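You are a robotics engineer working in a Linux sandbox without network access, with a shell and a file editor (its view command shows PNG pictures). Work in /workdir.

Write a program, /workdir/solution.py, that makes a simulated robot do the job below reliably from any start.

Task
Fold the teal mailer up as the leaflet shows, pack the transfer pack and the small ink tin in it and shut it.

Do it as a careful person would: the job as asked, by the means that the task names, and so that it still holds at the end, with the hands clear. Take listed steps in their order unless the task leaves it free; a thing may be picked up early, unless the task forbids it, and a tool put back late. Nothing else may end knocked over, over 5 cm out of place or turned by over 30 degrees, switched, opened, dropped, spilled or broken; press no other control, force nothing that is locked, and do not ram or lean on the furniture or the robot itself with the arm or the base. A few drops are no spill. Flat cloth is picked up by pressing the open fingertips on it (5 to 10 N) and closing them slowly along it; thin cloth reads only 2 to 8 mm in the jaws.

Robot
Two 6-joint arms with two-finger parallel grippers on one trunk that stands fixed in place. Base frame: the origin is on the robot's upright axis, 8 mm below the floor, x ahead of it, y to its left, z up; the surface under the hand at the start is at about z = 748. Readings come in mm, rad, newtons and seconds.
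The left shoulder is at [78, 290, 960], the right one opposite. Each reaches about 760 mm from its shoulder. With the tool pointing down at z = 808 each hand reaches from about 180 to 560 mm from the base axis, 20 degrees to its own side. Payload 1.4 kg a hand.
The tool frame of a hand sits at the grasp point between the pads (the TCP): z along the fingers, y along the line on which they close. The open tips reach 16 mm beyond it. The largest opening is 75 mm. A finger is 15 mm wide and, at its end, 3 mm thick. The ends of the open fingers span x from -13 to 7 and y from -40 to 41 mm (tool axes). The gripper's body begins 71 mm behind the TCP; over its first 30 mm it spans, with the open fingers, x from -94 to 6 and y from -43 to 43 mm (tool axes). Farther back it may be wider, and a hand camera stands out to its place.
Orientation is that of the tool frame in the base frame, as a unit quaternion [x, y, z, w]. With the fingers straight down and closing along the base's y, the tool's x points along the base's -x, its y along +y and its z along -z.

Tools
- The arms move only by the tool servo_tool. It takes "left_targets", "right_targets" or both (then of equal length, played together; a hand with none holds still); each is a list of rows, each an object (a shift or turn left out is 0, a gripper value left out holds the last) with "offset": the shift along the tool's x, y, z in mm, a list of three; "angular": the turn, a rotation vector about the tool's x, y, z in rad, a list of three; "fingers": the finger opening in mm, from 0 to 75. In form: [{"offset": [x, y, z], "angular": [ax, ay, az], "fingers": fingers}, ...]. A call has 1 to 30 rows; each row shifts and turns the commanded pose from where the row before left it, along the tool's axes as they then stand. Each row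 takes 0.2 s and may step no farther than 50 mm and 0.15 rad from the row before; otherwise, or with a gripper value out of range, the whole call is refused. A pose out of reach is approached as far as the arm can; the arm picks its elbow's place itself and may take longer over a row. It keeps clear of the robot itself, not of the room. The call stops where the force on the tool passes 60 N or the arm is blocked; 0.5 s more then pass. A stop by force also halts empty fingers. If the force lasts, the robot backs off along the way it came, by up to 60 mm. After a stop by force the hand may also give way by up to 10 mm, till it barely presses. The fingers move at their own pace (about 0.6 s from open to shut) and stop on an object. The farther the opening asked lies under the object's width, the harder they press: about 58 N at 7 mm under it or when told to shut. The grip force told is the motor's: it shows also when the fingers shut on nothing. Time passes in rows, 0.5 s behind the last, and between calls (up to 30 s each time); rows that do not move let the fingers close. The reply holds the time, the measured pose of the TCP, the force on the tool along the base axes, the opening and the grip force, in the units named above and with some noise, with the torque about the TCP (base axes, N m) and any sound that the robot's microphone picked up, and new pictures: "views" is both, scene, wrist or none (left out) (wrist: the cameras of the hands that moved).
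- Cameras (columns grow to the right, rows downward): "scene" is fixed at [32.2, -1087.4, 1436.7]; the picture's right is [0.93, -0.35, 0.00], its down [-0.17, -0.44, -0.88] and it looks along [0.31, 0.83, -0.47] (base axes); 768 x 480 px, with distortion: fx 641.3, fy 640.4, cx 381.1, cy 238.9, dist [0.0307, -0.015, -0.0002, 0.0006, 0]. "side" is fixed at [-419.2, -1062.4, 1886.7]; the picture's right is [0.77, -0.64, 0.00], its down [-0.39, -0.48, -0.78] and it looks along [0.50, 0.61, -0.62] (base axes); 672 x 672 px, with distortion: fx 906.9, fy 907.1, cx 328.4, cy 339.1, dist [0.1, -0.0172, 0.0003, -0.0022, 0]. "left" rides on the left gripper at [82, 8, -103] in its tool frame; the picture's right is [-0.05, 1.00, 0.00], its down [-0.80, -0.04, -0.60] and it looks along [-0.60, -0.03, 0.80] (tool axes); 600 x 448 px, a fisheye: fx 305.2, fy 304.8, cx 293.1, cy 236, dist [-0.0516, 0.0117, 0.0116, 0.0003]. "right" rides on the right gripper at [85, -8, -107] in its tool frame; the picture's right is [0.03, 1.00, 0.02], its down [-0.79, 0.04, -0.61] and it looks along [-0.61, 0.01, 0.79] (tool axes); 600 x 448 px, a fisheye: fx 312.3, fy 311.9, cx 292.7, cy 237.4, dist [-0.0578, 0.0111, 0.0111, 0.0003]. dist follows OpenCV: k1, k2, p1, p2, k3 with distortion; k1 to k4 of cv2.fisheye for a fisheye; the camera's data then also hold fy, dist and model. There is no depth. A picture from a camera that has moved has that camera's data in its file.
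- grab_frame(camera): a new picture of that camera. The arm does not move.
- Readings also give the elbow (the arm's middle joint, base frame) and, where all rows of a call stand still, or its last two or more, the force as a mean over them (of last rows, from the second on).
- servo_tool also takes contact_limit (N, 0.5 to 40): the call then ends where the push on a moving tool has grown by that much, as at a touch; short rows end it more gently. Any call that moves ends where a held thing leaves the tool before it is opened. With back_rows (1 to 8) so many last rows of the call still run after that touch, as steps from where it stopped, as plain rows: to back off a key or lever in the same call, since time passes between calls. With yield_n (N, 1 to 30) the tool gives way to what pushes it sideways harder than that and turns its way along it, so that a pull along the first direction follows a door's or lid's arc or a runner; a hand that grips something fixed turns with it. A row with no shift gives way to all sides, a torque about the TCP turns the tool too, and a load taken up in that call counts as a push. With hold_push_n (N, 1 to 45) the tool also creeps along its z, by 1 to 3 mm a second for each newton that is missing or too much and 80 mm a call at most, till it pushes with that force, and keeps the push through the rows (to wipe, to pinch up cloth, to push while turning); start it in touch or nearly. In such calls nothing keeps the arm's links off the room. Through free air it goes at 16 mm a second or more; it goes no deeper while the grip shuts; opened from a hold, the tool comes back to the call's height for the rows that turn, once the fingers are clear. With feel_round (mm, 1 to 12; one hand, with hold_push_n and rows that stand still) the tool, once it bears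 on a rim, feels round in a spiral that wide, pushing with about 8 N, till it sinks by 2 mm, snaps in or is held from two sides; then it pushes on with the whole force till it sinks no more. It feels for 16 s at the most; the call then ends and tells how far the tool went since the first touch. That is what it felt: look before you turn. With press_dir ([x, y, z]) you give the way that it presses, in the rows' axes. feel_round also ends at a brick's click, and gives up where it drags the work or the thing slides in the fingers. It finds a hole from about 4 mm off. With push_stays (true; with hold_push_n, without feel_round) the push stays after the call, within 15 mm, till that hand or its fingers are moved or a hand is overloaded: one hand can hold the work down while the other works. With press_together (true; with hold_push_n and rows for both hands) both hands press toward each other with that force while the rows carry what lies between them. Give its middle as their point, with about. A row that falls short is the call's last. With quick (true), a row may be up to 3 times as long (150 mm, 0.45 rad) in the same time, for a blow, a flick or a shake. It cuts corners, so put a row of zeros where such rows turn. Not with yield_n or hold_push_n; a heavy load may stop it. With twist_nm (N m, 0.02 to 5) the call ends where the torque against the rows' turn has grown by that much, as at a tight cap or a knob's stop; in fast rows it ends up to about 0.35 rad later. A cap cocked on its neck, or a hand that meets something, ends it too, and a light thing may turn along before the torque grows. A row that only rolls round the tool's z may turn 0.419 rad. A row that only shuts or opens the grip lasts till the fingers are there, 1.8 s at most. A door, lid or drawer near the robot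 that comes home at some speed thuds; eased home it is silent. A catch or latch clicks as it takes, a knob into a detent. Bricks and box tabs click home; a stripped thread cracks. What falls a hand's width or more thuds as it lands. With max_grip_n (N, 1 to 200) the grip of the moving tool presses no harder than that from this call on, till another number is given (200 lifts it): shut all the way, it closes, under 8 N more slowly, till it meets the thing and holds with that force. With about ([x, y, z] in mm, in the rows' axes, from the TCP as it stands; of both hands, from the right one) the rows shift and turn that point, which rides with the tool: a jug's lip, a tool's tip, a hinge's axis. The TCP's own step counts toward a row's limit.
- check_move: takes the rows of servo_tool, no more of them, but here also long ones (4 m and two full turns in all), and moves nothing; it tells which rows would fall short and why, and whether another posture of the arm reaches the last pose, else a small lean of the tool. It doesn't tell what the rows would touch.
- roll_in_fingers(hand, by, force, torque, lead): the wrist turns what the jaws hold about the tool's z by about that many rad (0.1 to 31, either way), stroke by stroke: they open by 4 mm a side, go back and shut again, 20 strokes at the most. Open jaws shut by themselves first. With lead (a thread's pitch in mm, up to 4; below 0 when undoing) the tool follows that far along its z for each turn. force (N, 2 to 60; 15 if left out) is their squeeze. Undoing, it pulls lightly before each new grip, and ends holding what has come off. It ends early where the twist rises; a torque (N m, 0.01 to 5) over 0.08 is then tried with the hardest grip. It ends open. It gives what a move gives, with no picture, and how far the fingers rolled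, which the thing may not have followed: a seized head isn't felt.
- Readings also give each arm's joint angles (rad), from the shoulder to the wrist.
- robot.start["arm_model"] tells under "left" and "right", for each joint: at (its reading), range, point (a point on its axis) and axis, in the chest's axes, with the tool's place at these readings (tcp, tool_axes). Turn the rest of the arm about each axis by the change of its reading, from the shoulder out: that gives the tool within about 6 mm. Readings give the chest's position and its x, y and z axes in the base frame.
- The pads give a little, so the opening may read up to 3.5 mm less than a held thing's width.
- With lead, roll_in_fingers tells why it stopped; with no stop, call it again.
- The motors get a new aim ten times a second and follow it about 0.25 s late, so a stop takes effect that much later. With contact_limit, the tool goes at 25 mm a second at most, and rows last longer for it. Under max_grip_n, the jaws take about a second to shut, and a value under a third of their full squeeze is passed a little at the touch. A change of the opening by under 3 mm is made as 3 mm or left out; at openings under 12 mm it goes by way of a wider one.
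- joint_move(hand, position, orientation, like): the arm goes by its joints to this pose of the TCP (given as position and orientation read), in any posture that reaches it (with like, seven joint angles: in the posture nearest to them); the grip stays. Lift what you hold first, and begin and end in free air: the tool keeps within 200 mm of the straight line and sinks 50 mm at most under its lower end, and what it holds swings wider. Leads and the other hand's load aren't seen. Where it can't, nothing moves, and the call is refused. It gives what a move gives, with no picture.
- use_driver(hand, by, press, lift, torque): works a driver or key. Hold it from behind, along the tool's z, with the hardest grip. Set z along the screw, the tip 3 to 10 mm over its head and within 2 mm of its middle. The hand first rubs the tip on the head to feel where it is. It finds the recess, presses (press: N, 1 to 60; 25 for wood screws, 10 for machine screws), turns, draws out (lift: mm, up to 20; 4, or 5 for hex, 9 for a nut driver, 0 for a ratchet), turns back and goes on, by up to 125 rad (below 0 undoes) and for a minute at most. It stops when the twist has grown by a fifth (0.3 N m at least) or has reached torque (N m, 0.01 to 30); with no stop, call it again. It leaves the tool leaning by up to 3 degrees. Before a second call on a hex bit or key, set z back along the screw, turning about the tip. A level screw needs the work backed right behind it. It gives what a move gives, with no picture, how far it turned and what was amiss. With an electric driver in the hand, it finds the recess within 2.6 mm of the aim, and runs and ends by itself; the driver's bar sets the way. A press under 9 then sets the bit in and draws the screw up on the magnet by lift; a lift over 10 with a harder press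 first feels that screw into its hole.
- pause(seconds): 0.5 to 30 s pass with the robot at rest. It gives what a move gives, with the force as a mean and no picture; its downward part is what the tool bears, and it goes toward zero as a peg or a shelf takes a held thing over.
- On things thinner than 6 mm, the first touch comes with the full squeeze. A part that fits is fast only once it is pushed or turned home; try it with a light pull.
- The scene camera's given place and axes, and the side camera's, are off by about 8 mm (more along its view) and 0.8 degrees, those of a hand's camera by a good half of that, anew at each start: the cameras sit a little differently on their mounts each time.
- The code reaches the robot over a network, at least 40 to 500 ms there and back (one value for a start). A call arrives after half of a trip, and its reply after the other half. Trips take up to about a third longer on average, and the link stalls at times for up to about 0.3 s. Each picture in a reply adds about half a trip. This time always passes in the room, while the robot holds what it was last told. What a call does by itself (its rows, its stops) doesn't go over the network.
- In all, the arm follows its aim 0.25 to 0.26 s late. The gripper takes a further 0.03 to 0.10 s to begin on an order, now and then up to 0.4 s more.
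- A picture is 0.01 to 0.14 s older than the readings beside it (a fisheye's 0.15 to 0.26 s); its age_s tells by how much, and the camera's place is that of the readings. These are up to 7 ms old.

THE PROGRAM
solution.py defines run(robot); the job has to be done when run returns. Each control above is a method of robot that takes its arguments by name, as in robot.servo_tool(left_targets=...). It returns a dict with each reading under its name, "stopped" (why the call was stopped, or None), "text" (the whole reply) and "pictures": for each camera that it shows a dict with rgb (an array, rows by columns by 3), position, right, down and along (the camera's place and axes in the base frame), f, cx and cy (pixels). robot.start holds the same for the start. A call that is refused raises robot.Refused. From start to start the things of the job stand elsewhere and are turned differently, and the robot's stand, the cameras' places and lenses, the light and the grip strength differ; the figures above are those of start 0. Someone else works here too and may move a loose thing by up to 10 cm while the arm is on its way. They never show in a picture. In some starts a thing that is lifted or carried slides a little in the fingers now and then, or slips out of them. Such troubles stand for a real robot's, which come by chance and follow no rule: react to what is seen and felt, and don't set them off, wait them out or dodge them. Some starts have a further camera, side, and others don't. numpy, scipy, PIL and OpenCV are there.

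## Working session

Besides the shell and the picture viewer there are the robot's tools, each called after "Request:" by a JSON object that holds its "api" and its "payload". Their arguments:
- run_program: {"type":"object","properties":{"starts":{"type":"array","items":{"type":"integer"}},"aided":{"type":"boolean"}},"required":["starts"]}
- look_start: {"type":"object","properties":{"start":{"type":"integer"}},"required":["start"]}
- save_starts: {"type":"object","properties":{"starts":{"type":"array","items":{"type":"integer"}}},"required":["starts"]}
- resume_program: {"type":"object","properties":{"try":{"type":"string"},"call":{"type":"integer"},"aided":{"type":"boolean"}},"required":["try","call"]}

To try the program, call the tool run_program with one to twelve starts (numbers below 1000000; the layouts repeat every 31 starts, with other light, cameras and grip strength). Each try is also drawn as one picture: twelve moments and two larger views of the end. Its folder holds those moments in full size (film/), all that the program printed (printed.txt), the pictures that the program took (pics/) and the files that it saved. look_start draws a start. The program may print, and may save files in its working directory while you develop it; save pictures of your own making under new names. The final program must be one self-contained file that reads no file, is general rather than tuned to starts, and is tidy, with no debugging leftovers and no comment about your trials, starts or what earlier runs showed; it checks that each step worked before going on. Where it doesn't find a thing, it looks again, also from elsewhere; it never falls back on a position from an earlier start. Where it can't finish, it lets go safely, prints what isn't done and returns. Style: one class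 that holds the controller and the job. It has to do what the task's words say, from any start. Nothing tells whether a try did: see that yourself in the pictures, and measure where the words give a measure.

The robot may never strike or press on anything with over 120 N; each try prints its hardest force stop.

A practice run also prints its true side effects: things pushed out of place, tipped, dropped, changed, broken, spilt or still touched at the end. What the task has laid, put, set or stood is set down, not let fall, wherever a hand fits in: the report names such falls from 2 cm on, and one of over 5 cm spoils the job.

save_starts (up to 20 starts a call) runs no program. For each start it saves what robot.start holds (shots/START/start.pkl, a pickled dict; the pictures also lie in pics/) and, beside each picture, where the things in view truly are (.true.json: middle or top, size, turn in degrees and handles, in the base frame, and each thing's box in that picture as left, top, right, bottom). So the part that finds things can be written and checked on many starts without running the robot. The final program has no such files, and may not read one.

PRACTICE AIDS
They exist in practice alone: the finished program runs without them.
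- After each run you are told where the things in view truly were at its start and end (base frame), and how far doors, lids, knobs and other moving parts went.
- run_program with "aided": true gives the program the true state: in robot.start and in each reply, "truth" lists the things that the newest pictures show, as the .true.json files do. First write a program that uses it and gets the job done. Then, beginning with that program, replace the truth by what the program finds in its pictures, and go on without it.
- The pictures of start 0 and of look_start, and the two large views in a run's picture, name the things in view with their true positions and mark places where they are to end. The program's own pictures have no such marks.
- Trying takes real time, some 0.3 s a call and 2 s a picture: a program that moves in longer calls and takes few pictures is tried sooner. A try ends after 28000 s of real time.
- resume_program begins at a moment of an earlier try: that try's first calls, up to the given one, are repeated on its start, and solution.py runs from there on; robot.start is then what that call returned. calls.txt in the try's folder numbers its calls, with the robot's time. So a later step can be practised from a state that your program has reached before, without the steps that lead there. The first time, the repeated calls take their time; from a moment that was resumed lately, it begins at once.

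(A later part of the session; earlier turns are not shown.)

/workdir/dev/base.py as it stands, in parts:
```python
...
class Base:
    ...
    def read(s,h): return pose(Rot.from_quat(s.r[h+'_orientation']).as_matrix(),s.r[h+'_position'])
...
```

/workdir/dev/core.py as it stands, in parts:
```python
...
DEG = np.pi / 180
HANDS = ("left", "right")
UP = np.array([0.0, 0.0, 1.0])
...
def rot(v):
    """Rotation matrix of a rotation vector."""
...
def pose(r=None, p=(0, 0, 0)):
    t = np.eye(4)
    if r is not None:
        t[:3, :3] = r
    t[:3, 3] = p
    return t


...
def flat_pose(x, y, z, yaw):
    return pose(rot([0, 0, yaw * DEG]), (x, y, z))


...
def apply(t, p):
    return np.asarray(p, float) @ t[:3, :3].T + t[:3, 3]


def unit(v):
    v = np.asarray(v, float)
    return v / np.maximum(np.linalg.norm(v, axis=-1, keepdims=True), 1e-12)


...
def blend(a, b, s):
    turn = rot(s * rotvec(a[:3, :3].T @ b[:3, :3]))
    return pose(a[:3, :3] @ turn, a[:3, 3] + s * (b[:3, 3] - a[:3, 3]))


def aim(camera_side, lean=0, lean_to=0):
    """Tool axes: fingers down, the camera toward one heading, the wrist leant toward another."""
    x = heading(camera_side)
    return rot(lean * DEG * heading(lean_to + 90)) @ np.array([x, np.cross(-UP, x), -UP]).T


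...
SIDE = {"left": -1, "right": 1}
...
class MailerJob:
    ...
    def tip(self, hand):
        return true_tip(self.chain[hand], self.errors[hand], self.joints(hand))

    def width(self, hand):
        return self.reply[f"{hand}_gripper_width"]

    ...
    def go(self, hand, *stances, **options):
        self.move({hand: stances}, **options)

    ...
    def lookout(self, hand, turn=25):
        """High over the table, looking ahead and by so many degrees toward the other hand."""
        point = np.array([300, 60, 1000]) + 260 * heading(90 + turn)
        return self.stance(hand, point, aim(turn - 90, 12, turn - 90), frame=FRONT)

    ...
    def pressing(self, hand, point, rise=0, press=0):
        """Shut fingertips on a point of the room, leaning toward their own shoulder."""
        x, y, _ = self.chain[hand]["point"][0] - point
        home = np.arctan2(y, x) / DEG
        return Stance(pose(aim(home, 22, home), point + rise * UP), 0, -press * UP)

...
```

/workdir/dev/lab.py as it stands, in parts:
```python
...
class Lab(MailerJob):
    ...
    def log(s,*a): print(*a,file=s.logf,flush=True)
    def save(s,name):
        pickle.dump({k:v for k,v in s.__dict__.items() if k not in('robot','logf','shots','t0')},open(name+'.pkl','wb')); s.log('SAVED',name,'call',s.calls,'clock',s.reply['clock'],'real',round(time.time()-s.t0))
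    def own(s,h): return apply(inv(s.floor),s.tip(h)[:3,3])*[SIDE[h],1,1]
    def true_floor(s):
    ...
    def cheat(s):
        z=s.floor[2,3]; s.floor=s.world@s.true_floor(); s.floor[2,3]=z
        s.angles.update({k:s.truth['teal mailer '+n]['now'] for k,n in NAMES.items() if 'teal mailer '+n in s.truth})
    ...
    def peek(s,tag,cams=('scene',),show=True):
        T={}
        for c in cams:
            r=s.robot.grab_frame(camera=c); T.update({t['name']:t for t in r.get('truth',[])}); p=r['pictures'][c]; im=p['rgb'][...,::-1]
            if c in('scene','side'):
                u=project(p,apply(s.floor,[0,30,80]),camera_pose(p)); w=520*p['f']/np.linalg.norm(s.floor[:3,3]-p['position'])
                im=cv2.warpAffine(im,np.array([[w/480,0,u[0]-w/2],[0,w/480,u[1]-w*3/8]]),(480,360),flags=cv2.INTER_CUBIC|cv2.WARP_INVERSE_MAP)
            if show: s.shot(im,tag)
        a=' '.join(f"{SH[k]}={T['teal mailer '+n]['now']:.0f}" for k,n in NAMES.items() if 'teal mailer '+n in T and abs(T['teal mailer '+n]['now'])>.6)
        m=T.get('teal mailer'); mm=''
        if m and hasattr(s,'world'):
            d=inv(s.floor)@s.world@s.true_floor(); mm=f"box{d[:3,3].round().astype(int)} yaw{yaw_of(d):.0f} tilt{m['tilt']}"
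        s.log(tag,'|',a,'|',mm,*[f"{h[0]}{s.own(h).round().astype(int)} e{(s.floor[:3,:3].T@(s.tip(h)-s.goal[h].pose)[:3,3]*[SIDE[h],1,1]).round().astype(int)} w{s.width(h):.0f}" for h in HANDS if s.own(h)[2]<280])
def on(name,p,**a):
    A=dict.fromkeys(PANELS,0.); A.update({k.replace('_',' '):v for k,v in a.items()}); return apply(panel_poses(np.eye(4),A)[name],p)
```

```bash
cd /workdir && cat src/p2_vision.py src/p4_seeing.py src/p5_placing.py dev/dry.py dev/mk.sh
```

```text
# ------------------------------------------------------------------ pictures

def camera_pose(picture):
    u, _, vt = np.linalg.svd(np.array([picture["right"], picture["down"], picture["along"]], float).T)
    return pose(u @ vt, picture["position"])


def project(view, points, camera=None):
    c = apply(inv(view["pose"] if camera is None else camera), points)
    d = view["dist"]
    if view["model"] == "fisheye":
        r = np.maximum(np.hypot(c[..., 0], c[..., 1]), 1e-9)
        angle = np.arctan2(r, c[..., 2])
        a2 = np.minimum(angle, 1.4) ** 2
        scale = angle * (1 + a2 * (d[0] + a2 * (d[1] + a2 * (d[2] + a2 * d[3])))) / r
        x, y = c[..., 0] * scale, c[..., 1] * scale
    else:
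        z = np.maximum(c[..., 2], 1.0)
        a, b = c[..., 0] / z, c[..., 1] / z
        r2 = np.minimum(a * a + b * b, 1.5)
        k = 1 + r2 * (d[0] + r2 * (d[1] + r2 * d[4]))
        x = a * k + 2 * d[2] * a * b + d[3] * (r2 + 2 * a * a)
        y = b * k + d[2] * (r2 + 2 * b * b) + 2 * d[3] * a * b
    return np.clip(np.stack([view["f"] * x + view["cx"], view["fy"] * y + view["cy"]], -1), -1e4, 1e4)


def sample(image, uv):
    """Values of an image at an array of pixel positions; zero outside it."""
    grid = uv.astype(np.float32).reshape(len(uv), -1, 2)
    return cv2.remap(image, grid[..., 0], grid[..., 1], cv2.INTER_LINEAR).reshape(uv.shape[:-1] + image.shape[2:])


def make_view(picture, camera, hulls=(), balls=()):
    """A picture ready for measuring: its colours, its tealness, and where the robot doesn't hide it."""
    view = {k: picture[k] for k in ("f", "fy", "cx", "cy", "dist", "model")}
    rgb = cv2.GaussianBlur(picture["rgb"].astype(np.float32), (0, 0), 0.7)
    chroma = rgb[..., 1] + rgb[..., 2] - 2 * rgb[..., 0]
    view.update(pose=camera, rgb=rgb, chroma=chroma, teal=chroma / (rgb.sum(-1) + 20))
    clear = np.zeros(rgb.shape[:2], np.uint8)
    clear[3:-3, 3:-3] = 1
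    if view["model"] == "fisheye":
        rows, columns = np.indices(clear.shape)
        clear[np.hypot(columns - view["cx"], rows - view["cy"]) > 1.02 * view["f"]] = 0
    for hull in hulls:
        dense = np.concatenate([(s * hull[:, None] + (1 - s) * hull[None]).reshape(-1, 3) for s in (0.25, 0.5)])
        cv2.fillConvexPoly(clear, cv2.convexHull(project(view, dense).astype(np.int32)), 0)
    for *centre, radius in balls:
        ahead = apply(inv(camera), centre)
        if ahead[2] > 0:
            u, v = project(view, centre)
            cv2.circle(clear, (int(u), int(v)), int(view["f"] * np.arcsin(min(1, radius / np.linalg.norm(ahead)))), 0, -1)
    view["clear"] = cv2.erode(clear, np.ones((11, 11), np.uint8)).astype(np.float32)
    return view


def outline_in(view, poses):
    """The edge samples that should show against the room: numbers, points in the blank, pixels, normals."""
    eye = view["pose"][:3, 3]
    t = np.array(list(poses.values()))[EDGE_PANEL]
    facing = (unit(eye - np.einsum("nij,nj->ni", t[:, :3, :3], EDGE_POINT) - t[:, :3, 3]) * t[:, :3, 2]).sum(1)
    local = EDGE_POINT + np.sign(facing)[:, None] * HALF_CARD * UP
    points = np.einsum("nij,nj->ni", t[:, :3, :3], local) + t[:, :3, 3]
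    out = np.einsum("nij,nj->ni", t[:, :3, :3], EDGE_OUT)
    along = np.cross(t[:, :3, 2], out)
    aside = unit(np.cross(along, points - eye))
    aside *= np.sign((aside * out).sum(1))[:, None] * np.linalg.norm(points - eye, axis=1)[:, None] / view["f"]
    shown = (np.abs(facing) > 0.12) & (card_depth(poses, eye, points - 2.5 * aside) < np.inf)
    for beyond in (points + 0.7 * aside, points + 3 * aside + 2 * unit(aside)):
        shown &= card_depth(poses, eye, beyond) == np.inf
    uv = project(view, points)
    tangent = project(view, points + along) - uv
    normal = unit(np.c_[tangent[:, 1], -tangent[:, 0]])
    normal *= np.sign(((project(view, points + aside) - uv) * normal).sum(1))[:, None]
    numbers = np.flatnonzero(shown & (sample(view["clear"], uv) > 0.99))
    return numbers, local[numbers], uv[numbers], normal[numbers]


def find_edges(view, uv, normal, reach):
    """Along each normal, the offset in pixels to where the teal ends; NaN where it doesn't."""
    s = np.arange(-reach - 3, reach + 3.01, 0.5)
    grid = uv[:, None] + s[None, :, None] * normal[:, None]
    teal, chroma, clear = (sample(view[k], grid) for k in ("teal", "chroma", "clear"))
    drop = chroma[:, 5:-7] - chroma[:, 7:-5]
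    ends = (teal[:, :-12] > 0.2) & (teal[:, 12:] < 0.45 * teal[:, :-12]) & (clear[:, 12:] > 0.99)
    score = drop * ends * (1 - 0.5 * np.abs(s[6:-6]) / reach)
    rows, k = np.arange(len(uv)), np.clip(score.argmax(1), 1, drop.shape[1] - 2)
    a, b, c = drop[rows, k - 1], drop[rows, k], drop[rows, k + 1]
    offset = s[k + 6] + 0.25 * np.clip((a - c) / np.minimum(a - 2 * b + c, -1e-3), -2, 2)
    return np.where(score[rows, k] > 3, offset, np.nan)


def fit_mailer(views, floor, angles, spread, loose=None, slack=(0.25, 0.8), reaches=(12, 8, 5, 3, 2)):
    """Pulls the model's outline onto the pictures' edges.

    spread: how far the floor may be off (x, y, z, yaw); loose: the same for creases, by name;
    slack: the same for each camera (degrees, mm).
    """
    loose = loose or {}
    own = 4 + len(loose)
    sigma = np.r_[spread, list(loose.values()), np.tile([slack[0] * DEG] * 3 + [slack[1]] * 3 + [0.3], len(views))]

    def state(z):
        x = z * sigma
        bent = {**angles, **{name: angles[name] + a for name, a in zip(loose, x[4:own])}}
        rest = x[own:].reshape(-1, 7)
        return floor @ flat_pose(*x[:4]), bent, [v["pose"] @ twist(r) for v, r in zip(views, rest)], rest[:, 6]

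    def misses(z, found):
        where, bent, cameras, bleed = state(z)
        poses = np.array(list(panel_poses(where, bent).values()))
        parts = []
        for view, camera, b, (numbers, local, target, normal) in zip(views, cameras, bleed, found):
            t = poses[EDGE_PANEL[numbers]]
            points = np.einsum("nij,nj->ni", t[:, :3, :3], local) + t[:, :3, 3]
            parts.append(((project(view, points, camera) - target) * normal).sum(1) + b)
        return np.concatenate(parts)

    z, eye = np.zeros(len(sigma)), np.eye(len(sigma))
    for reach in reaches:
        where, bent, cameras, _ = state(z)
        poses, found, expected = panel_poses(where, bent), [], []
        for view, camera in zip(views, cameras):
            numbers, local, uv, normal = outline_in({**view, "pose": camera}, poses)
            offset = find_edges(view, uv, normal, reach) if len(uv) else np.zeros(0)
            ok = np.isfinite(offset)
            found.append((numbers[ok], local[ok], uv[ok] + offset[ok, None] * normal[ok], normal[ok]))
            expected.append(numbers)
        scale = max(0.7, reach / 4)
        for _ in range(3):
            r = misses(z, found)
            j = np.array([(misses(z + 1e-3 * e, found) - r) / 1e-3 for e in eye]).T
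            step = np.zeros(len(z))
            for _ in range(4):
                w = 1 / (scale ** 2 + (r + j @ step) ** 2) / 2
                information = j.T @ (j * w[:, None]) + eye
                step = -np.linalg.solve(information, j.T @ (w * r) + z)
            z = z + step
    where, bent, cameras, _ = state(z)
    matched = np.concatenate([f[0] for f in found])[np.abs(misses(z, found)) < 1.6]
    hits, due = (np.bincount(EDGE_PANEL[n], minlength=len(PANELS)) for n in (matched, np.concatenate(expected)))
    covariance = np.linalg.inv(information) * np.outer(sigma, sigma)
    return {"floor": where, "angles": bent, "cameras": cameras, "covariance": covariance,
            "hits": dict(zip(PANELS, hits)), "due": dict(zip(PANELS, due)),
            "count": hits.sum(), "share": hits.sum() / max(due.sum(), 1)}


def table_grid(z, cell):
    """Points of the table's plane in front of the robot, rows along x and columns along y."""
    x, y = np.meshgrid(np.arange(0, 1100, cell), np.arange(-850, 750, cell), indexing="ij")
    return np.stack([x, y, np.full(x.shape, z)], -1)


def search_blank(view, z):
    """The flat blank's best rough place in a picture, and how much of it is seen there (0 to 1)."""
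    cell, half = 6.0, 54
    grid = table_grid(z, cell)
    uv = project(view, grid)
    teal, bright = sample(view["teal"], uv), sample(view["rgb"], uv).sum(-1)
    evidence = np.where(teal > 0.24, 1.0, np.where(bright > 230, -1.0, -0.2)) * (sample(view["clear"], uv) > 0.99)
    evidence = np.pad(evidence.astype(np.float32), half)
    best = (0.0, None)
    for yaw in range(0, 360, 4):
        shape = np.zeros((2 * half + 1,) * 2, np.float32)
        for _, _, _, outline in PANELS.values():
            corners = outline @ rot([0, 0, yaw * DEG])[:2, :2].T / cell + half
            cv2.fillConvexPoly(shape, np.round(corners[:, ::-1] * 16).astype(np.int32), 1.0, shift=4)
        _, score, _, (column, row) = cv2.minMaxLoc(cv2.matchTemplate(evidence, shape / shape.sum(), cv2.TM_CCORR))
        if score > best[0]:
            best = (score, flat_pose(*grid[row, column], yaw))
    return best[::-1]


def sight_blank(view, floor, rough):
    """The camera's pose in the flat blank's frame, with a weight matrix; None if the blank doesn't fit."""
    fit = fit_mailer([view], floor, dict.fromkeys(PANELS, 0.0), [1e-3] * 4, slack=(4, 25),
                     reaches=(30, 22, 14, 8, 5, 3, 2, 2) if rough else (16, 10, 5, 3, 2, 2))
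    if fit["count"] < 70 or fit["share"] < 0.65:
        return None
    covariance = fit["covariance"][4:10, 4:10] + np.diag([(0.15 * DEG) ** 2] * 3 + [0.7 ** 2] * 3)
    return inv(floor) @ fit["cameras"][0], np.linalg.cholesky(np.linalg.inv(covariance)).T

    # ---------------------------------------------------------- seeing

    def camera(self, hand, q, errors):
        return true_tip(self.chain[hand], errors, q) @ self.mount[hand] @ twist(errors[16:])

    def view(self, name):
        """A new picture of a hand's camera or a fixed one, with the arms masked out."""
        picture = self.robot.grab_frame(camera=name)["pictures"][name]
        hulls, balls = [], []
        for hand in HANDS:
            q, errors = self.joints(hand), self.errors[hand]
            hulls += [apply(self.tip(hand), finger_hull(side, self.width(hand))) for side in (-1, 1)]
            arm = arm_balls(self.chain[hand], q + joint_error(self.chain[hand], errors, q))
            arm[:, :3] = apply(twist(errors[10:16]), arm[:, :3])
            balls += list(arm[:-3] if hand == name else arm)
        if name in HANDS:
            return make_view(picture, self.camera(name, self.joints(name), self.errors[name]), hulls, balls)
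        return make_view(picture, self.fixed.get(name, camera_pose(picture)), hulls, balls)

    def settle(self):
        self.reply = self.robot.pause(seconds=0.5)

    def sight(self, hand):
        """Measures a hand's camera against the flat blank, and learns the arm's errors from it."""
        view = self.view(hand)
        known = sum(s[0] == hand for s in self.sightings)
        seen = sight_blank(view, self.floor, known < 4) if known else None
        if seen is None:
            guess, score = search_blank(view, self.floor[2, 3] if self.placements else TABLE_Z)
            seen = sight_blank(view, guess, True) if score > 0.35 else None
        if seen is None:
            return False
        found = view["pose"] @ inv(seen[0])
        if not self.placements or (known and apart(found, self.floor) > (12 if known >= 4 else 40)):
            self.placements.append([*found[:2, 3], yaw_of(found)])
        self.sightings.append((hand, len(self.placements) - 1, self.joints(hand), *seen))
        self.adjust()
        return True

    def adjust(self):
        """Fits both arms' errors, the table's height and the blank's places to all sightings."""
        count = len(self.placements)
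        mean = np.r_[ERROR_MEAN, ERROR_MEAN, TABLE_Z, np.ravel(self.placements)]
        spread = np.r_[ERROR_SPREAD, ERROR_SPREAD, TABLE_Z_SPREAD, [300, 300, 90] * count]
        x = np.r_[self.errors["left"], self.errors["right"], mean[44:]]

        def miss(own, hand, q, camera, weight):
            e = inv(flat_pose(own[23], own[24], own[22], own[25]) @ camera) @ self.camera(hand, q, own[:22])
            return weight @ np.r_[rotvec(e), e[:3, 3]]

        for _ in range(2):
            r, j = np.zeros((len(self.sightings), 6)), np.zeros((len(self.sightings), 6, len(x)))
            for n, (hand, place, *seen) in enumerate(self.sightings):
                own = np.r_[22 * HANDS.index(hand) + np.arange(22), 44, 45 + 3 * place + np.arange(3)]
                r[n] = miss(x[own], hand, *seen)
                j[n][:, own] = np.array([miss(x[own] + d, hand, *seen) - r[n] for d in np.diag(spread[own] * 1e-4)]).T / 1e-4
            trust = np.ones(len(r))
            for _ in range(4):
                information = np.einsum("n,nia,nib->ab", trust, j, j) + np.eye(len(x))
                step = -np.linalg.solve(information, np.einsum("n,nia,ni->a", trust, j, r) + (x - mean) / spread)
                trust = 1 / (1 + ((r + j @ step) ** 2).sum(1) / 30)
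            x = x + step * spread
        self.errors = {"left": x[:22], "right": x[22:44]}
        for hand in HANDS:
            self.goal[hand] = self.goal[hand]._replace(pose=true_tip(self.chain[hand], self.errors[hand], self.aimed[hand]))
        self.placements = x[45:].reshape(-1, 3).tolist()
        self.floor = flat_pose(x[-3], x[-2], x[44], x[-1])

    def survey(self):
        for hand in HANDS:
            self.jump(hand, self.lookout(hand, 45))
        for turn in (45, 10, -30):
            self.move({hand: [self.lookout(hand, turn)] for hand in HANDS})
            self.settle()
            for hand in HANDS:
                self.sight(hand)

    def calibrate(self):
        """Shows each hand's camera the flat blank from postures like those of the work."""
        postures = [((150, -40, 120), (-90, 40, 0)), ((130, 90, 140), (-70, 55, -30)), ((70, 40, 200), (-60, 30, -70)),
                    ((60, 20, 150), (-10, 45, -90)), ((70, -10, 110), (25, 10, -60)), ((40, 0, 130), (-10, 25, 0)),
                    ((-10, -40, 130), (-130, 20, 0)), ((80, -70, 110), (-90, 0, 0))]
        for hand in HANDS:
            for point, tool in postures:
                self.go(hand, self.stance(hand, point, aim(*tool)))
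                self.settle()
                self.sight(hand)
            self.go(hand, self.lookout(hand, 0))

    # ---------------------------------------------------------- placing the mailer

    def pressing(self, hand, point, rise=0, press=0):
        """Shut fingertips on a point of the room, leaning toward their own shoulder."""
        x, y, _ = self.chain[hand]["point"][0] - point
        home = np.arctan2(y, x) / DEG
        return Stance(pose(aim(home, 22, home), point + rise * UP), 0, -press * UP)

    def drag(self, target, spots):
        """Slides the mailer over the table with both hands pressing on the given spots."""
        start, lift = self.floor, HALF_CARD + 2

        def both(stops):
            return {hand: [self.pressing(hand, apply(blend(start, target, s), [*spots[hand], lift]), rise, press)
                           for s, rise, press in stops] for hand in HANDS}

        self.move(both([(0, 40, 0)]))
        self.move(both([(0, 0, 0), (0, 0, 7)] + [(s, 0, 7) for s in np.linspace(0, 1, 7)] + [(1, 0, 0), (1, 40, 0)]), step=14)
        self.floor = target
"""dry run of solution.py on a perfect robot without physics: reach, row limits, arm clearance, names"""
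import sys,runpy,symtable,builtins,os
os.makedirs('/tmp/dry',exist_ok=True); os.chdir('/tmp/dry')
import lab
from lab import *
def names(t,G):
    for sy in t.get_symbols():
        if sy.is_global() and sy.is_referenced() and sy.get_name() not in G and not hasattr(builtins,sy.get_name()): print('UNDEFINED',sy.get_name(),'in',t.get_name())
    for c in t.get_children(): names(c,G)
names(symtable.symtable(open('/workdir/dev/core.py').read(),'c','exec'),vars(lab))
class Fake:
    Refused=ValueError
    start=pickle.load(open('/workdir/shots/8/start.pkl','rb'))
    def servo_tool(s,**k):
        for h in HANDS:
            for r in k.get(h+'_targets',[]):
                if np.linalg.norm(r['offset'])>50 or np.linalg.norm(r['angular'])>.15: print('ROW TOO LONG',h,r)
        return s.pause()
    def pause(s,**k):
        L=s.lab; r=dict(L.reply); r['stopped']=None
        for h in HANDS:
            T=forward(L.chain[h],L.aimed[h])[0]@inv(TIP); r[h+'_position']=T[:3,3]; r[h+'_orientation']=Rotation.from_matrix(T[:3,:3]).as_quat()
            r[h+'_joint angles']=np.insert(L.aimed[h],2,0); r[h+'_gripper_width']=L.goal[h].opening
        return r
    joint_move=pause
    def grab_frame(s,camera): return s.start
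F=Fake(); init=Lab.__init__
def i2(s,*a,**k): init(s,*a,**k); F.lab=s; s.worst=999; s.dry=True; s.warn=''
Lab.__init__=i2; plan=Lab.plan
def p2(s,h,st):
    q=s.aimed[h]; o=OTHER[h]; B=arm_balls(s.chain[o],s.aimed[o])
    for x in st:
        q2=s.solve(h,x.pose,q)
        if q2 is None: print('UNREACH',h,apply(inv(s.floor),x.pose[:3,3]),np.round(inverse(s.chain[h],x.pose,q)[0],2).tolist()); break
        q=q2; t,pp,ax=forward(s.chain[h],q); A=arm_balls(s.chain[h],q+np.cross(ax,t[:3,3]-pp)@x.push/STIFFNESS)
        if ((A[:,0]-A[:,3]<155)&(A[:,2]-A[:,3]<842)).any(): s.warn='SHELF'
        if (arm_balls(s.chain[h],q)@[0,0,1,-1]<s.floor[2,3]+5).any(): s.warn='TABLE'
        pass; s.worst=min(s.worst,(np.linalg.norm(A[:,None,:3]-B[None,:,:3],axis=2)-A[:,None,3]-B[None,:,3]).min())
    return plan(s,h,st)
Lab.plan=p2
def pk(s,tag,*a,**k):
    if s.worst<25: print(tag,'arms',round(s.worst))
    if s.warn: print(tag,s.warn)
    s.worst=999; s.warn=''
Lab.peek=pk; Lab.cheat=lambda s:None
try:
    if len(sys.argv)<2: runpy.run_path('/workdir/solution.py')['run'](F)
    print('dry ok')
except Exception as e:
    print(repr(e),[(f.name,f.lineno) for f in traceback.extract_tb(e.__traceback__)][1:])
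#!/bin/bash
cd /workdir; cat src/p*.py > dev/core.py
```

View /workdir/start0/pics/000_scene.png

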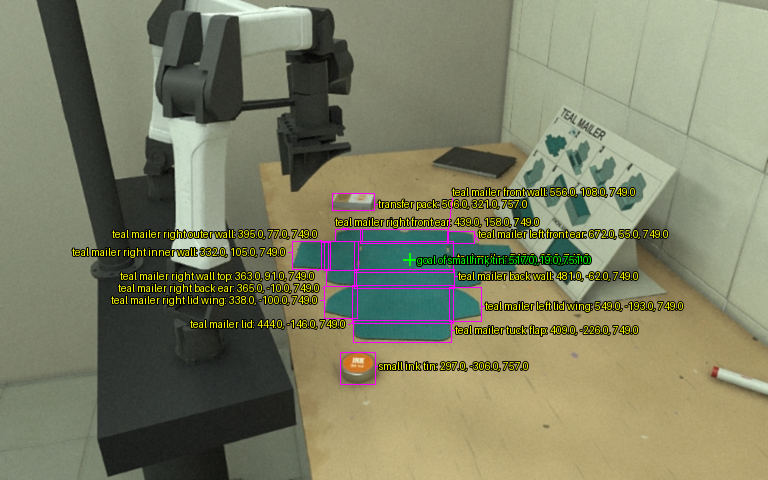

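```bash
cd /workdir && cat runs/022*/log.txt | cut -c1-150 && python3 - <<'E'
import re
s=open('dev/lab.py').read()
s=s.replace("    def own(s,h)","""    auto=None; show=(); nmove=0
    def move(s,*a,**k):
        try: super().move(*a,**k)
        finally:
            if s.auto:
                f=[f for f in traceback.extract_stack() if f.name not in('move','go')][-1]; s.nmove+=1
                s.peek(f'{s.nmove} {f.name}',s.auto,show=s.show=='all' or s.nmove in s.show)
    def own(s,h)""")
s=s.replace("('robot','logf','shots','t0')","('robot','logf','shots','t0','auto','show','nmove')")
open('dev/lab.py','w').write(s)
E
cat > solution.py <<'E'
import sys; sys.path.insert(0,'/workdir/dev')
from lab import *
def run(robot):
    s=Lab(robot,'012*/cal'); s.auto=('scene',)
    spots={'left':(-135,0),'right':(135,0)}
    def drag(target,press,mu):
        start=s.floor; P=lambda h,u:apply(blend(start,target,u),[*spots[h],3.5])
        def both(stops): 
            out={}
            for h in HANDS:
                out[h]=[]
                for u,rise,pr,m in stops:
                    st=s.pressing(h,P(h,u),rise,pr); out[h].append(st._replace(push=st.push+m*pr*unit(P(h,u+.01)-P(h,u))))
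            return out
        s.move(both([(0,40,0,0)]))
        s.move(both([(0,0,0,0),(0,0,press,0)]),step=14)
        s.floor=target
        s.move(both([(u,0,press,mu) for u in np.linspace(0,1,7)]),step=14)
        s.move(both([(1,0,press,0),(1,0,0,0),(1,40,0,0)]),step=14); s.cheat()
    z=s.floor[2,3]
    drag(flat_pose(385,-20,z,-115),3.5,0)
    drag(flat_pose(390,0,z,-90),3.5,.7)
    s.auto=None
    s.move({h:[s.lookout(h,20)] for h in HANDS}); s.save('flat')
E
python3 dev/dry.py
```

```text
wing | Rw=50 | box[1 1 1] yaw-0 tilt0 l[ 62 109   0] e[ 2 -3 -3] w0 r[ 93 195  44] e[24  0 -1] w61
rel | Rw=22 | box[1 1 1] yaw-0 tilt0 l[ 62 109   0] e[ 2 -3 -3] w0 r[114 191  30] e[-2 -4 -6] w60
wing | lid=2 Rw=67 | box[1 2 1] yaw-0 tilt0 l[ 62 109  -1] e[ 2 -3 -4] w0 r[ 79 192  38] e[10 -3 -7] w60
pinch | Rw=84 | box[1 2 1] yaw-0 tilt0 l[ 62 109  -1] e[ 2 -3 -4] w0 r[ 96 193  35] e[-2 -2  0] w2
SAVED p call 80 clock 111.1 real 41
20,0 | B=12 lid=8 Lfe=1 Lo=1 Rw=83 | box[2 0 2] yaw-1 tilt1 l[ 82 -25  -1] e[ 2 -5 -4] w0 r[ 99 171  71] e[ 1 -4 -8] w2
40,0 | B=28 lid=11 Lfe=2 Lo=2 Rw=82 | box[ 3 -5  4] yaw-3 tilt2 l[ 81 -26   0] e[ 1 -6 -3] w0 r[102 138 105] e[ 4 -3 -8] w2
55,-15 | B=30 lid=9 Lbe=2 Lfe=4 Lo=4 Rw=79 | box[ 5 -9  9] yaw-5 tilt4 l[ 80 -26   1] e[ 0 -6 -2] w0 r[105 127 116] e[ 7 -2 -8] w2
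70,-30 | B=33 lid=7 Lbe=2 Lfe=6 Lo=6 Rw=77 | box[  5 -14  12] yaw-7 tilt6 l[ 80 -28   2] e[ 0 -8 -1] w0 r[108 115 126] e[10  1 -6] w2
85,-45 | B=35 F=1 lid=5 Lbe=2 Lfe=7 Lo=8 Rw=75 | box[  6 -20  16] yaw-10 tilt8 l[ 79 -31   3] e[ -1 -11   0] w0 r[111 102 135] e[13  4  0] w2
100,-55 | B=41 F=1 lid=5 Lfe=7 Lo=7 Rw=74 | box[  5 -26  15] yaw-12 tilt7 l[ 79 -33   3] e[ -1 -13   0] w0 r[113  81 141] e[15  6  4] w2
115,-70 | B=43 F=1 lid=4 Lfe=7 Lo=7 Rw=73 | box[  5 -31  15] yaw-14 tilt7 l[ 80 -34   3] e[  0 -14   0] w0 r[116  70 143] e[18 10 11] w2
out | B=11 F=1 Lfe=1 Rw=48 | box[  4 -30   0] yaw-13 tilt0 l[ 81 -34  -1] e[  1 -14  -4] w0 r[104  -3 161] e[-1  2  5] w40
SAVED a call 96 clock 122.5 real 71
dry ok
```

Request:
{"api": "resume_program", "payload": {"try": "012_start8", "call": 65, "aided": true}}

```text
start 8: the program ran to its end; ended at 105 s after 17 calls; force stops 0; side effects: none; picture: runs/023_start8/film.png
truly, at the start (base frame, mm): teal mailer middle [378.0, -43.0, 740.0], turned -82.0 degrees; transfer pack middle [332.0, 269.0, 748.0], turned -17.0 degrees; teal mailer inside top [382.0, -43.0, 742.0], turned -82.0 degrees; small ink tin middle [333.0, -390.0, 749.0], turned 147.0 degrees; teal mailer left wall top middle [356.0, 125.0, 740.0], turned to 0.0 degrees (shut 90.0, open 0.0); teal mailer left outer wall middle [361.0, 90.0, 740.0], turned to 0.0 degrees (shut 90.0, open 0.0); teal mailer left inner wall middle [352.0, 159.0, 740.0], turned to 0.0 degrees (shut 90.0, open 0.0); teal mailer left front ear middle [271.0, 71.0, 740.0], turned to -0.0 degrees (shut 90.0, open 0.0); teal mailer right front ear middle [304.0, -182.0, 740.0], turned to -0.0 degrees (shut 90.0, open 0.0); teal mailer left back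 ear middle [453.0, 95.0, 740.0], turned to 0.0 degrees (shut 90.0, open 0.0); teal mailer front wall middle [286.0, -56.0, 740.0], turned to 0.0 degrees (shut 90.0, open 0.0); teal mailer right outer wall middle [396.0, -177.0, 740.0], turned to 0.0 degrees (shut 90.0, open 0.0); teal mailer right wall top middle [401.0, -212.0, 740.0], turned to 0.0 degrees (shut 90.0, open 0.0); teal mailer right inner wall middle [405.0, -246.0, 740.0], turned to 0.0 degrees (shut 90.0, open 0.0); teal mailer back wall middle [471.0, -31.0, 740.0], turned to -0.0 degrees (shut 90.0, open 0.0); teal mailer right back ear middle [486.0, -158.0, 740.0], turned to 0.0 degrees (shut 90.0, open 0.0)
truly, at the end (base frame, mm): teal mailer middle [406.0, -7.0, 741.0], turned -94.0 degrees; transfer pack middle [332.0, 270.0, 748.0], turned -17.0 degrees; teal mailer inside top [409.0, -8.0, 742.0], turned -94.0 degrees; small ink tin middle [333.0, -390.0, 749.0], turned 147.0 degrees; teal mailer left front ear middle [322.0, 126.0, 741.0], turned to 0.0 degrees (shut 90.0, open 0.0); teal mailer right front ear middle [306.0, -128.0, 741.0], turned to 0.0 degrees (shut 90.0, open 0.0); teal mailer right inner wall middle [392.0, -211.0, 741.0], turned to -0.0 degrees (shut 90.0, open 0.0); teal mailer right wall top middle [394.0, -177.0, 741.0], turned to 0.1 degrees (shut 90.0, open 0.0); teal mailer left inner wall middle [419.0, 196.0, 741.0], turned to 0.0 degrees (shut 90.0, open 0.0); teal mailer left wall top middle [417.0, 162.0, 741.0], turned to 0.1 degrees (shut 90.0, open 0.0); teal mailer right outer wall middle [397.0, -142.0, 740.0], turned to -0.0 degrees (shut 90.0, open 0.0); teal mailer left outer wall middle [414.0, 127.0, 740.0], turned to -0.0 degrees (shut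 90.0, open 0.0); teal mailer right back ear middle [489.0, -140.0, 741.0], turned to 0.0 degrees (shut 90.0, open 0.0); teal mailer front wall middle [313.0, -1.0, 741.0], turned to 0.0 degrees (shut 90.0, open 0.0); teal mailer left back ear middle [505.0, 114.0, 741.0], turned to 0.0 degrees (shut 90.0, open 0.0); teal mailer back wall middle [498.0, -13.0, 741.0], turned to -0.0 degrees (shut 90.0, open 0.0)
truly, parts that move: teal mailer left wall top turns from 90 (shut) to 0 (open) degrees: 0 at the start, 0 to 0.1 on the way, 0.1 at the end; teal mailer left outer wall turns from 90 (shut) to 0 (open) degrees: 0 at the start, 0 to 0 on the way, -0 at the end; teal mailer left inner wall turns from 90 (shut) to 0 (open) degrees: 0 at the start, 0 to 0 on the way, 0 at the end; teal mailer left front ear turns from 90 (shut) to 0 (open) degrees: -0 at the start, -0 to -0 on the way, 0 at the end; teal mailer right front ear turns from 90 (shut) to 0 (open) degrees: -0 at the start, -0 to -0 on the way, 0 at the end; teal mailer left back ear turns from 90 (shut) to 0 (open) degrees: 0 at the start, 0 to 0 on the way, 0 at the end; teal mailer front wall turns from 90 (shut) to 0 (open) degrees: 0 at the start, 0 to 0 on the way, 0 at the end; teal mailer right outer wall turns from 90 (shut) to 0 (open) degrees: 0 at the start, 0 to 0 on the way, -0 at the end
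```

```bash
cd /workdir && ./L
```

```text
/workdir/runs/023_start8
1 drag |  | box[0 0 0] yaw-0 l[135  -2  44] e[ 0 -2  0] r[136  -3  42] e[ 1 -3 -1]
2 drag |  | box[0 0 0] yaw-0 l[136  -3   3] e[ 1 -3  0] r[135  -3   3] e[ 0 -3 -1]
3 drag |  | box[ 9 14  1] yaw14 l[128 -20   2] e[ -7 -20  -1] r[135   4   3] e[0 4 0]
4 drag |  | box[ 9 14  1] yaw14 l[134   0  45] e[-1  0  1] r[134   0  44] e[-1  0  0]
5 drag |  | box[0 0 1] yaw0 l[134  -1  44] e[-1 -1  0] r[135  -2  42] e[ 0 -2 -1]
6 drag |  | box[0 0 0] yaw0 l[134  -4   3] e[-1 -4  0] r[136  -3   3] e[ 1 -3 -1]
7 drag |  | box[7 6 0] yaw-4 l[133   3   4] e[-2  3  0] r[135  -2   3] e[ 0 -2  0]
8 drag |  | box[7 6 1] yaw-4 l[134   0  43] e[-1  0  0] r[135   1  43] e[0 1 0]
SAVED flat call 82 clock 105.2 real 35
```

```bash
cd /workdir && python3 - <<'E'
s=open('dev/lab.py').read()
s=s.replace("""w{s.width(h):.0f}" for h""","""f{(s.floor[:3,:3].T@s.reply[h+'_contact_force']*[SIDE[h],1,1]).round().astype(int)} w{s.width(h):.0f}" for h""")
open('dev/lab.py','w').write(s)
E
cat > L <<'E'
#!/bin/bash
for d in $(ls -d /workdir/runs/* | sort | tail -${1:-1}); do echo $d; sed -E 's/ tilt0//; s/ w0//g; s/\[ +/[/g; s/ +/ /g; s/ yaw-?0 / /' $d/log.txt; tail -5 $d/printed.txt; cp $d/m.png /workdir/v/m.png 2>/dev/null; done
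E
cat > solution.py <<'E'
import sys; sys.path.insert(0,'/workdir/dev')
from lab import *
def run(robot):
    s=Lab(robot,'023*/flat'); s.auto=('scene',); s.show=(3,5,8,12); S=s.stance; W,Hd='right','left'
    hold=lambda z,pr=0:S(Hd,(20,0,z),aim(0,45,0),push=(0,0,-pr))
    t=rot([6*DEG,0,0])@aim(0,24,0); dz=1.2
    def F(d,z,a=0,f=0,fv=0,op=40): return S(W,on('front',(28,-124.4-d,0),front=a)+(z+dz)*UP,t,op,1,(0,f,-fv))
    s.move({Hd:[hold(40)],W:[F(4,30)]}); s.go(Hd,hold(6),hold(6,16),step=10)
    s.go(W,F(4,20),F(4,3),F(4,0,0,0,2.5),step=10)
    s.go(W,F(0,0,0,7,2),F(0,0,0,7,1),F(0,0,0,7,.5),step=1.5)
    s.go(W,F(0,0,12,7,-1),F(0,0,25,7,-2),F(0,0,40,7,-2),F(0,0,55,7,-1),F(0,0,65,7),step=14)
    s.go(W,F(0,0,40),F(8,0,25))
    if not hasattr(s,'dry') and s.truth['teal mailer front wall']['now']<15: return
    s.go(W,F(8,-12,25),F(0,-12,30,4),F(0,-12,45,6,-2),F(0,-12,65,7,-2),F(0,-12,84,8),step=14)
    def G(a,f):
        n=on('front',(0,0,1),front=a)-on('front',(0,0,0),front=a)
        return S(W,on('front',(28,-112.4,-3),front=a),t,20,1,f*n)
    for top in(120,145,165,180):
        s.go(W,*[G(a,a/12) for a in np.linspace(95,top,5)],step=14)
        s.go(W,*[G(a,0) for a in np.linspace(top,90,5)],F(0,-12,50),step=14)
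        if top==120:
            h=lambda z,pr=0:S(Hd,(135,0,z),aim(0,45,0),push=(0,0,-pr))
            s.go(Hd,hold(6),hold(30),h(30),h(6),h(6,16),step=20)
    s.save('a')
E
python3 dev/dry.py
```

```text
2 run arms 13
3 run arms 14
4 run arms -11
5 run arms -7
6 run arms 5
7 run arms -5
8 run arms -7
9 run arms -6
10 run arms -8
dry ok
```

```bash
cd /workdir && sed -i 's/S(Hd,(20,0,z),aim(0,45,0)/S(Hd,(65,20,z),aim(0,45,0)/' solution.py && python3 dev/dry.py
```

```text
dry ok
```

Request:
{"api": "resume_program", "payload": {"try": "023_start8", "call": 82, "aided": true}}

```text
start 8: the program ran to its end; ended at 119 s after 12 calls; force stops 0; side effects: order box is still touched; picture: runs/024_start8/film.png
truly, at the start (base frame, mm): teal mailer middle [378.0, -43.0, 740.0], turned -82.0 degrees; transfer pack middle [332.0, 269.0, 748.0], turned -17.0 degrees; teal mailer inside top [382.0, -43.0, 742.0], turned -82.0 degrees; small ink tin middle [333.0, -390.0, 749.0], turned 147.0 degrees; teal mailer left wall top middle [356.0, 125.0, 740.0], turned to 0.0 degrees (shut 90.0, open 0.0); teal mailer left outer wall middle [361.0, 90.0, 740.0], turned to 0.0 degrees (shut 90.0, open 0.0); teal mailer left inner wall middle [352.0, 159.0, 740.0], turned to 0.0 degrees (shut 90.0, open 0.0); teal mailer left front ear middle [271.0, 71.0, 740.0], turned to -0.0 degrees (shut 90.0, open 0.0); teal mailer right front ear middle [304.0, -182.0, 740.0], turned to -0.0 degrees (shut 90.0, open 0.0); teal mailer left back ear middle [453.0, 95.0, 740.0], turned to 0.0 degrees (shut 90.0, open 0.0); teal mailer front wall middle [286.0, -56.0, 740.0], turned to 0.0 degrees (shut 90.0, open 0.0); teal mailer right outer wall middle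 [396.0, -177.0, 740.0], turned to 0.0 degrees (shut 90.0, open 0.0); teal mailer right wall top middle [401.0, -212.0, 740.0], turned to 0.0 degrees (shut 90.0, open 0.0); teal mailer right inner wall middle [405.0, -246.0, 740.0], turned to 0.0 degrees (shut 90.0, open 0.0); teal mailer back wall middle [471.0, -31.0, 740.0], turned to -0.0 degrees (shut 90.0, open 0.0); teal mailer right back ear middle [486.0, -158.0, 740.0], turned to 0.0 degrees (shut 90.0, open 0.0)
truly, at the end (base frame, mm): teal mailer middle [413.0, -8.0, 740.0], turned -91.0 degrees; transfer pack middle [332.0, 270.0, 748.0], turned -16.0 degrees; teal mailer inside top [417.0, -8.0, 742.0], turned -91.0 degrees; small ink tin middle [333.0, -390.0, 749.0], turned 147.0 degrees; teal mailer front wall middle [320.0, -7.0, 740.0], turned to 0.0 degrees (shut 90.0, open 0.0); teal mailer left outer wall middle [415.0, 127.0, 741.0], turned to 0.0 degrees (shut 90.0, open 0.0); teal mailer left back ear middle [507.0, 117.0, 741.0], turned to 0.0 degrees (shut 90.0, open 0.0); teal mailer left wall top middle [416.0, 162.0, 741.0], turned to 0.1 degrees (shut 90.0, open 0.0); teal mailer back wall middle [506.0, -10.0, 740.0], turned to 0.0 degrees (shut 90.0, open 0.0); teal mailer right front ear middle [319.0, -134.0, 741.0], turned to 0.0 degrees (shut 90.0, open 0.0); teal mailer left front ear middle [323.0, 121.0, 741.0], turned to 0.0 degrees (shut 90.0, open 0.0); teal mailer left inner wall middle [416.0, 196.0, 741.0], turned to 0.0 degrees (shut 90.0, open 0.0); teal mailer right outer wall middle [410.0, -143.0, 741.0], turned to 0.0 degrees (shut 90.0, open 0.0); teal mailer left lid wing middle [600.0, 104.0, 741.0], turned to 0.0 degrees (shut 90.0, open 0.0); teal mailer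 lid middle [597.0, -12.0, 740.0], turned to -0.0 degrees (shut 90.0, open 0.0); teal mailer right wall top middle [410.0, -178.0, 741.0], turned to 0.1 degrees (shut 90.0, open 0.0)
truly, parts that move: teal mailer left wall top turns from 90 (shut) to 0 (open) degrees: 0 at the start, 0 to 0.1 on the way, 0.1 at the end; teal mailer left outer wall turns from 90 (shut) to 0 (open) degrees: 0 at the start, 0 to 0 on the way, 0 at the end; teal mailer left inner wall turns from 90 (shut) to 0 (open) degrees: 0 at the start, 0 to 0 on the way, 0 at the end; teal mailer left front ear turns from 90 (shut) to 0 (open) degrees: -0 at the start, -0 to -0 on the way, 0 at the end; teal mailer right front ear turns from 90 (shut) to 0 (open) degrees: -0 at the start, -0 to -0 on the way, 0 at the end; teal mailer left back ear turns from 90 (shut) to 0 (open) degrees: 0 at the start, 0 to 0 on the way, 0 at the end; teal mailer front wall turns from 90 (shut) to 0 (open) degrees: 0 at the start, 0 to 0 on the way, 0 at the end; teal mailer right outer wall turns from 90 (shut) to 0 (open) degrees: 0 at the start, 0 to 0 on the way, 0 at the end
```

```bash
cd /workdir && ./L
```

```text
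/workdir/runs/024_start8
1 run | | box[0 0 1] l[66 20 39] e[1 0 -1] f[0 -2 1] r[30 -109 31] e[2 -1 -3] f[1 -2 2] w40
2 run | | box[0 -1 0] l[64 13 2] e[-1 -7 -4] f[0 1 15] r[30 -110 30] e[2 -1 -3] f[1 -2 2] w40
3 run | | box[0 -1 0] l[63 12 2] e[-2 -8 -4] f[1 1 15] r[30 -112 2] e[2 -3 -1] f[2 1 9] w40
4 run | | box[1 7 0] yaw3 l[62 11 2] e[-3 -9 -4] f[0 0 15] r[21 -73 14] e[-7 32 11] f[0 1 0] w40
5 run | | box[1 7 0] yaw3 l[62 11 2] e[-3 -9 -4] f[0 0 15] r[19 -31 79] e[-9 37 18] f[2 -3 0] w40
6 run | | box[1 7 0] yaw3 l[62 11 2] e[-3 -9 -4] f[1 -1 14] r[27 -105 35] e[-1 1 2] f[-1 1 0] w40
```

View /workdir/v/m.png

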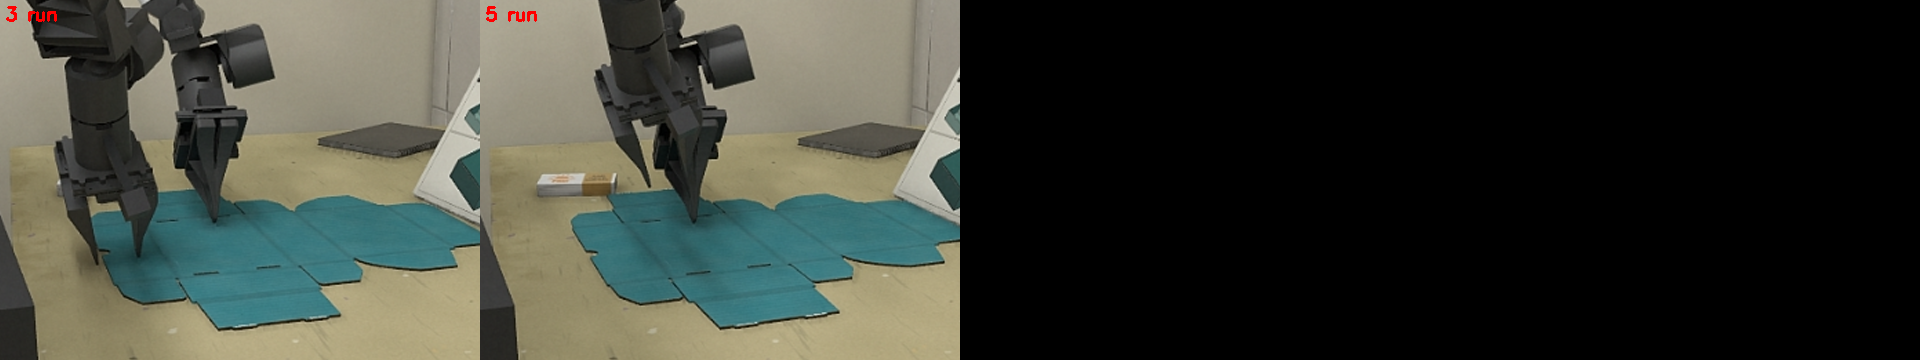

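```bash
cd /workdir && python3 - <<'E'
s=open('solution.py').read()
a=s.index("    s.go(W,F(4,20)"); b=s.index("    if not hasattr")
s=s[:a]+"""    for k in range(3):
        s.go(W,F(4,20),F(4,3),F(4,0,0,0,2),step=10)
        if k==0: dz+=s.tip(W)[2,3]-s.goal[W].pose[2,3]+.3
        s.go(W,F(2,0,0,2,1.5),F(-1,0,0,4,1.5),F(-2,0,0,6,1.5),F(-2,0,15,6,-1),F(-2,0,35,6,-3),F(-2,0,55,6,-3),F(-2,0,50,4,-1),F(-2,0,45,2),F(0,0,40),F(8,0,25),step=30)
        s.cheat()
        if s.angles['front']>15: break
"""+s[b:]
s=s.replace("s.show=(3,5,8,12)","s.show=(4,5,6,9)")
open('solution.py','w').write(s)
E
python3 dev/dry.py
```

```text
dry ok
```

Request:
{"api": "resume_program", "payload": {"try": "023_start8", "call": 82, "aided": true}}

```text
start 8: the program ran to its end; ended at 125 s after 16 calls; force stops 0; side effects: order box is still touched; picture: runs/025_start8/film.png
truly, at the start (base frame, mm): teal mailer middle [378.0, -43.0, 740.0], turned -82.0 degrees; transfer pack middle [332.0, 269.0, 748.0], turned -17.0 degrees; teal mailer inside top [382.0, -43.0, 742.0], turned -82.0 degrees; small ink tin middle [333.0, -390.0, 749.0], turned 147.0 degrees; teal mailer left wall top middle [356.0, 125.0, 740.0], turned to 0.0 degrees (shut 90.0, open 0.0); teal mailer left outer wall middle [361.0, 90.0, 740.0], turned to 0.0 degrees (shut 90.0, open 0.0); teal mailer left inner wall middle [352.0, 159.0, 740.0], turned to 0.0 degrees (shut 90.0, open 0.0); teal mailer left front ear middle [271.0, 71.0, 740.0], turned to -0.0 degrees (shut 90.0, open 0.0); teal mailer right front ear middle [304.0, -182.0, 740.0], turned to -0.0 degrees (shut 90.0, open 0.0); teal mailer left back ear middle [453.0, 95.0, 740.0], turned to 0.0 degrees (shut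 90.0, open 0.0); teal mailer front wall middle [286.0, -56.0, 740.0], turned to 0.0 degrees (shut 90.0, open 0.0); teal mailer right outer wall middle [396.0, -177.0, 740.0], turned to 0.0 degrees (shut 90.0, open 0.0); teal mailer right wall top middle [401.0, -212.0, 740.0], turned to 0.0 degrees (shut 90.0, open 0.0); teal mailer right inner wall middle [405.0, -246.0, 740.0], turned to 0.0 degrees (shut 90.0, open 0.0); teal mailer back wall middle [471.0, -31.0, 740.0], turned to -0.0 degrees (shut 90.0, open 0.0); teal mailer right back ear middle [486.0, -158.0, 740.0], turned to 0.0 degrees (shut 90.0, open 0.0)
truly, at the end (base frame, mm): teal mailer middle [419.0, -8.0, 740.0], turned -89.0 degrees; transfer pack middle [332.0, 270.0, 748.0], turned -17.0 degrees; teal mailer inside top [423.0, -8.0, 742.0], turned -89.0 degrees; small ink tin middle [333.0, -390.0, 749.0], turned 147.0 degrees; teal mailer front wall middle [326.0, -9.0, 741.0], turned to 0.1 degrees (shut 90.0, open 0.0); teal mailer left outer wall middle [417.0, 127.0, 741.0], turned to 0.0 degrees (shut 90.0, open 0.0); teal mailer left wall top middle [417.0, 162.0, 741.0], turned to 0.1 degrees (shut 90.0, open 0.0); teal mailer left back ear middle [509.0, 120.0, 741.0], turned to 0.0 degrees (shut 90.0, open 0.0); teal mailer right front ear middle [329.0, -137.0, 741.0], turned to 0.0 degrees (shut 90.0, open 0.0); teal mailer back wall middle [512.0, -7.0, 740.0], turned to -0.0 degrees (shut 90.0, open 0.0); teal mailer left front ear middle [326.0, 118.0, 741.0], turned to 0.0 degrees (shut 90.0, open 0.0); teal mailer left inner wall middle [417.0, 196.0, 741.0], turned to 0.0 degrees (shut 90.0, open 0.0); teal mailer right outer wall middle [421.0, -143.0, 741.0], turned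 to 0.0 degrees (shut 90.0, open 0.0); teal mailer left lid wing middle [603.0, 110.0, 741.0], turned to 0.0 degrees (shut 90.0, open 0.0); teal mailer right wall top middle [421.0, -178.0, 741.0], turned to 0.1 degrees (shut 90.0, open 0.0); teal mailer lid middle [604.0, -6.0, 741.0], turned to 0.0 degrees (shut 90.0, open 0.0)
truly, parts that move: teal mailer left wall top turns from 90 (shut) to 0 (open) degrees: 0 at the start, 0 to 0.1 on the way, 0.1 at the end; teal mailer left outer wall turns from 90 (shut) to 0 (open) degrees: 0 at the start, 0 to 0 on the way, 0 at the end; teal mailer left inner wall turns from 90 (shut) to 0 (open) degrees: 0 at the start, 0 to 0 on the way, 0 at the end; teal mailer left front ear turns from 90 (shut) to 0 (open) degrees: -0 at the start, -0 to -0 on the way, 0 at the end; teal mailer right front ear turns from 90 (shut) to 0 (open) degrees: -0 at the start, -0 to -0 on the way, 0 at the end; teal mailer left back ear turns from 90 (shut) to 0 (open) degrees: 0 at the start, 0 to 0 on the way, 0 at the end; teal mailer front wall turns from 90 (shut) to 0 (open) degrees: 0 at the start, 0 to 0.6 on the way, 0.1 at the end; teal mailer right outer wall turns from 90 (shut) to 0 (open) degrees: 0 at the start, 0 to 0 on the way, 0 at the end
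```

```bash
cd /workdir && ./L
```

```text
/workdir/runs/025_start8
1 run | | box[0 0 1] l[66 20 39] e[1 0 -1] f[0 -2 1] r[30 -109 31] e[2 -1 -3] f[1 -2 2] w40
2 run | | box[0 -1 0] l[65 15 2] e[0 -5 -4] f[-1 -1 17] r[30 -110 30] e[2 -1 -3] f[1 -2 2] w40
3 run | | box[0 -1 0] l[63 13 2] e[-2 -7 -4] f[1 1 15] r[30 -111 2] e[2 -3 -1] f[3 -1 7] w40
4 run | | box[1 5 0] yaw2 l[63 12 2] e[-2 -8 -4] f[0 0 15] r[25 -104 38] e[-3 2 5] f[-1 2 0] w40
5 run | | box[0 0 0] l[63 9 2] e[-2 -8 -4] f[0 0 15] r[29 -112 2] e[1 -3 0] f[0 0 8] w40
6 run | | box[0 5 0] yaw2 l[62 8 2] e[-3 -9 -4] f[0 0 15] r[26 -105 37] e[-2 1 5] f[-1 1 1] w40
7 run | | box[0 0 0] l[62 5 2] e[-2 -9 -4] f[-1 0 15] r[29 -111 2] e[1 -3 0] f[2 -1 8] w40
8 run | | box[0 3 0] yaw1 l[62 5 2] e[-3 -9 -4] f[1 -1 15] r[26 -105 37] e[-2 1 5] f[1 1 1] w40
```

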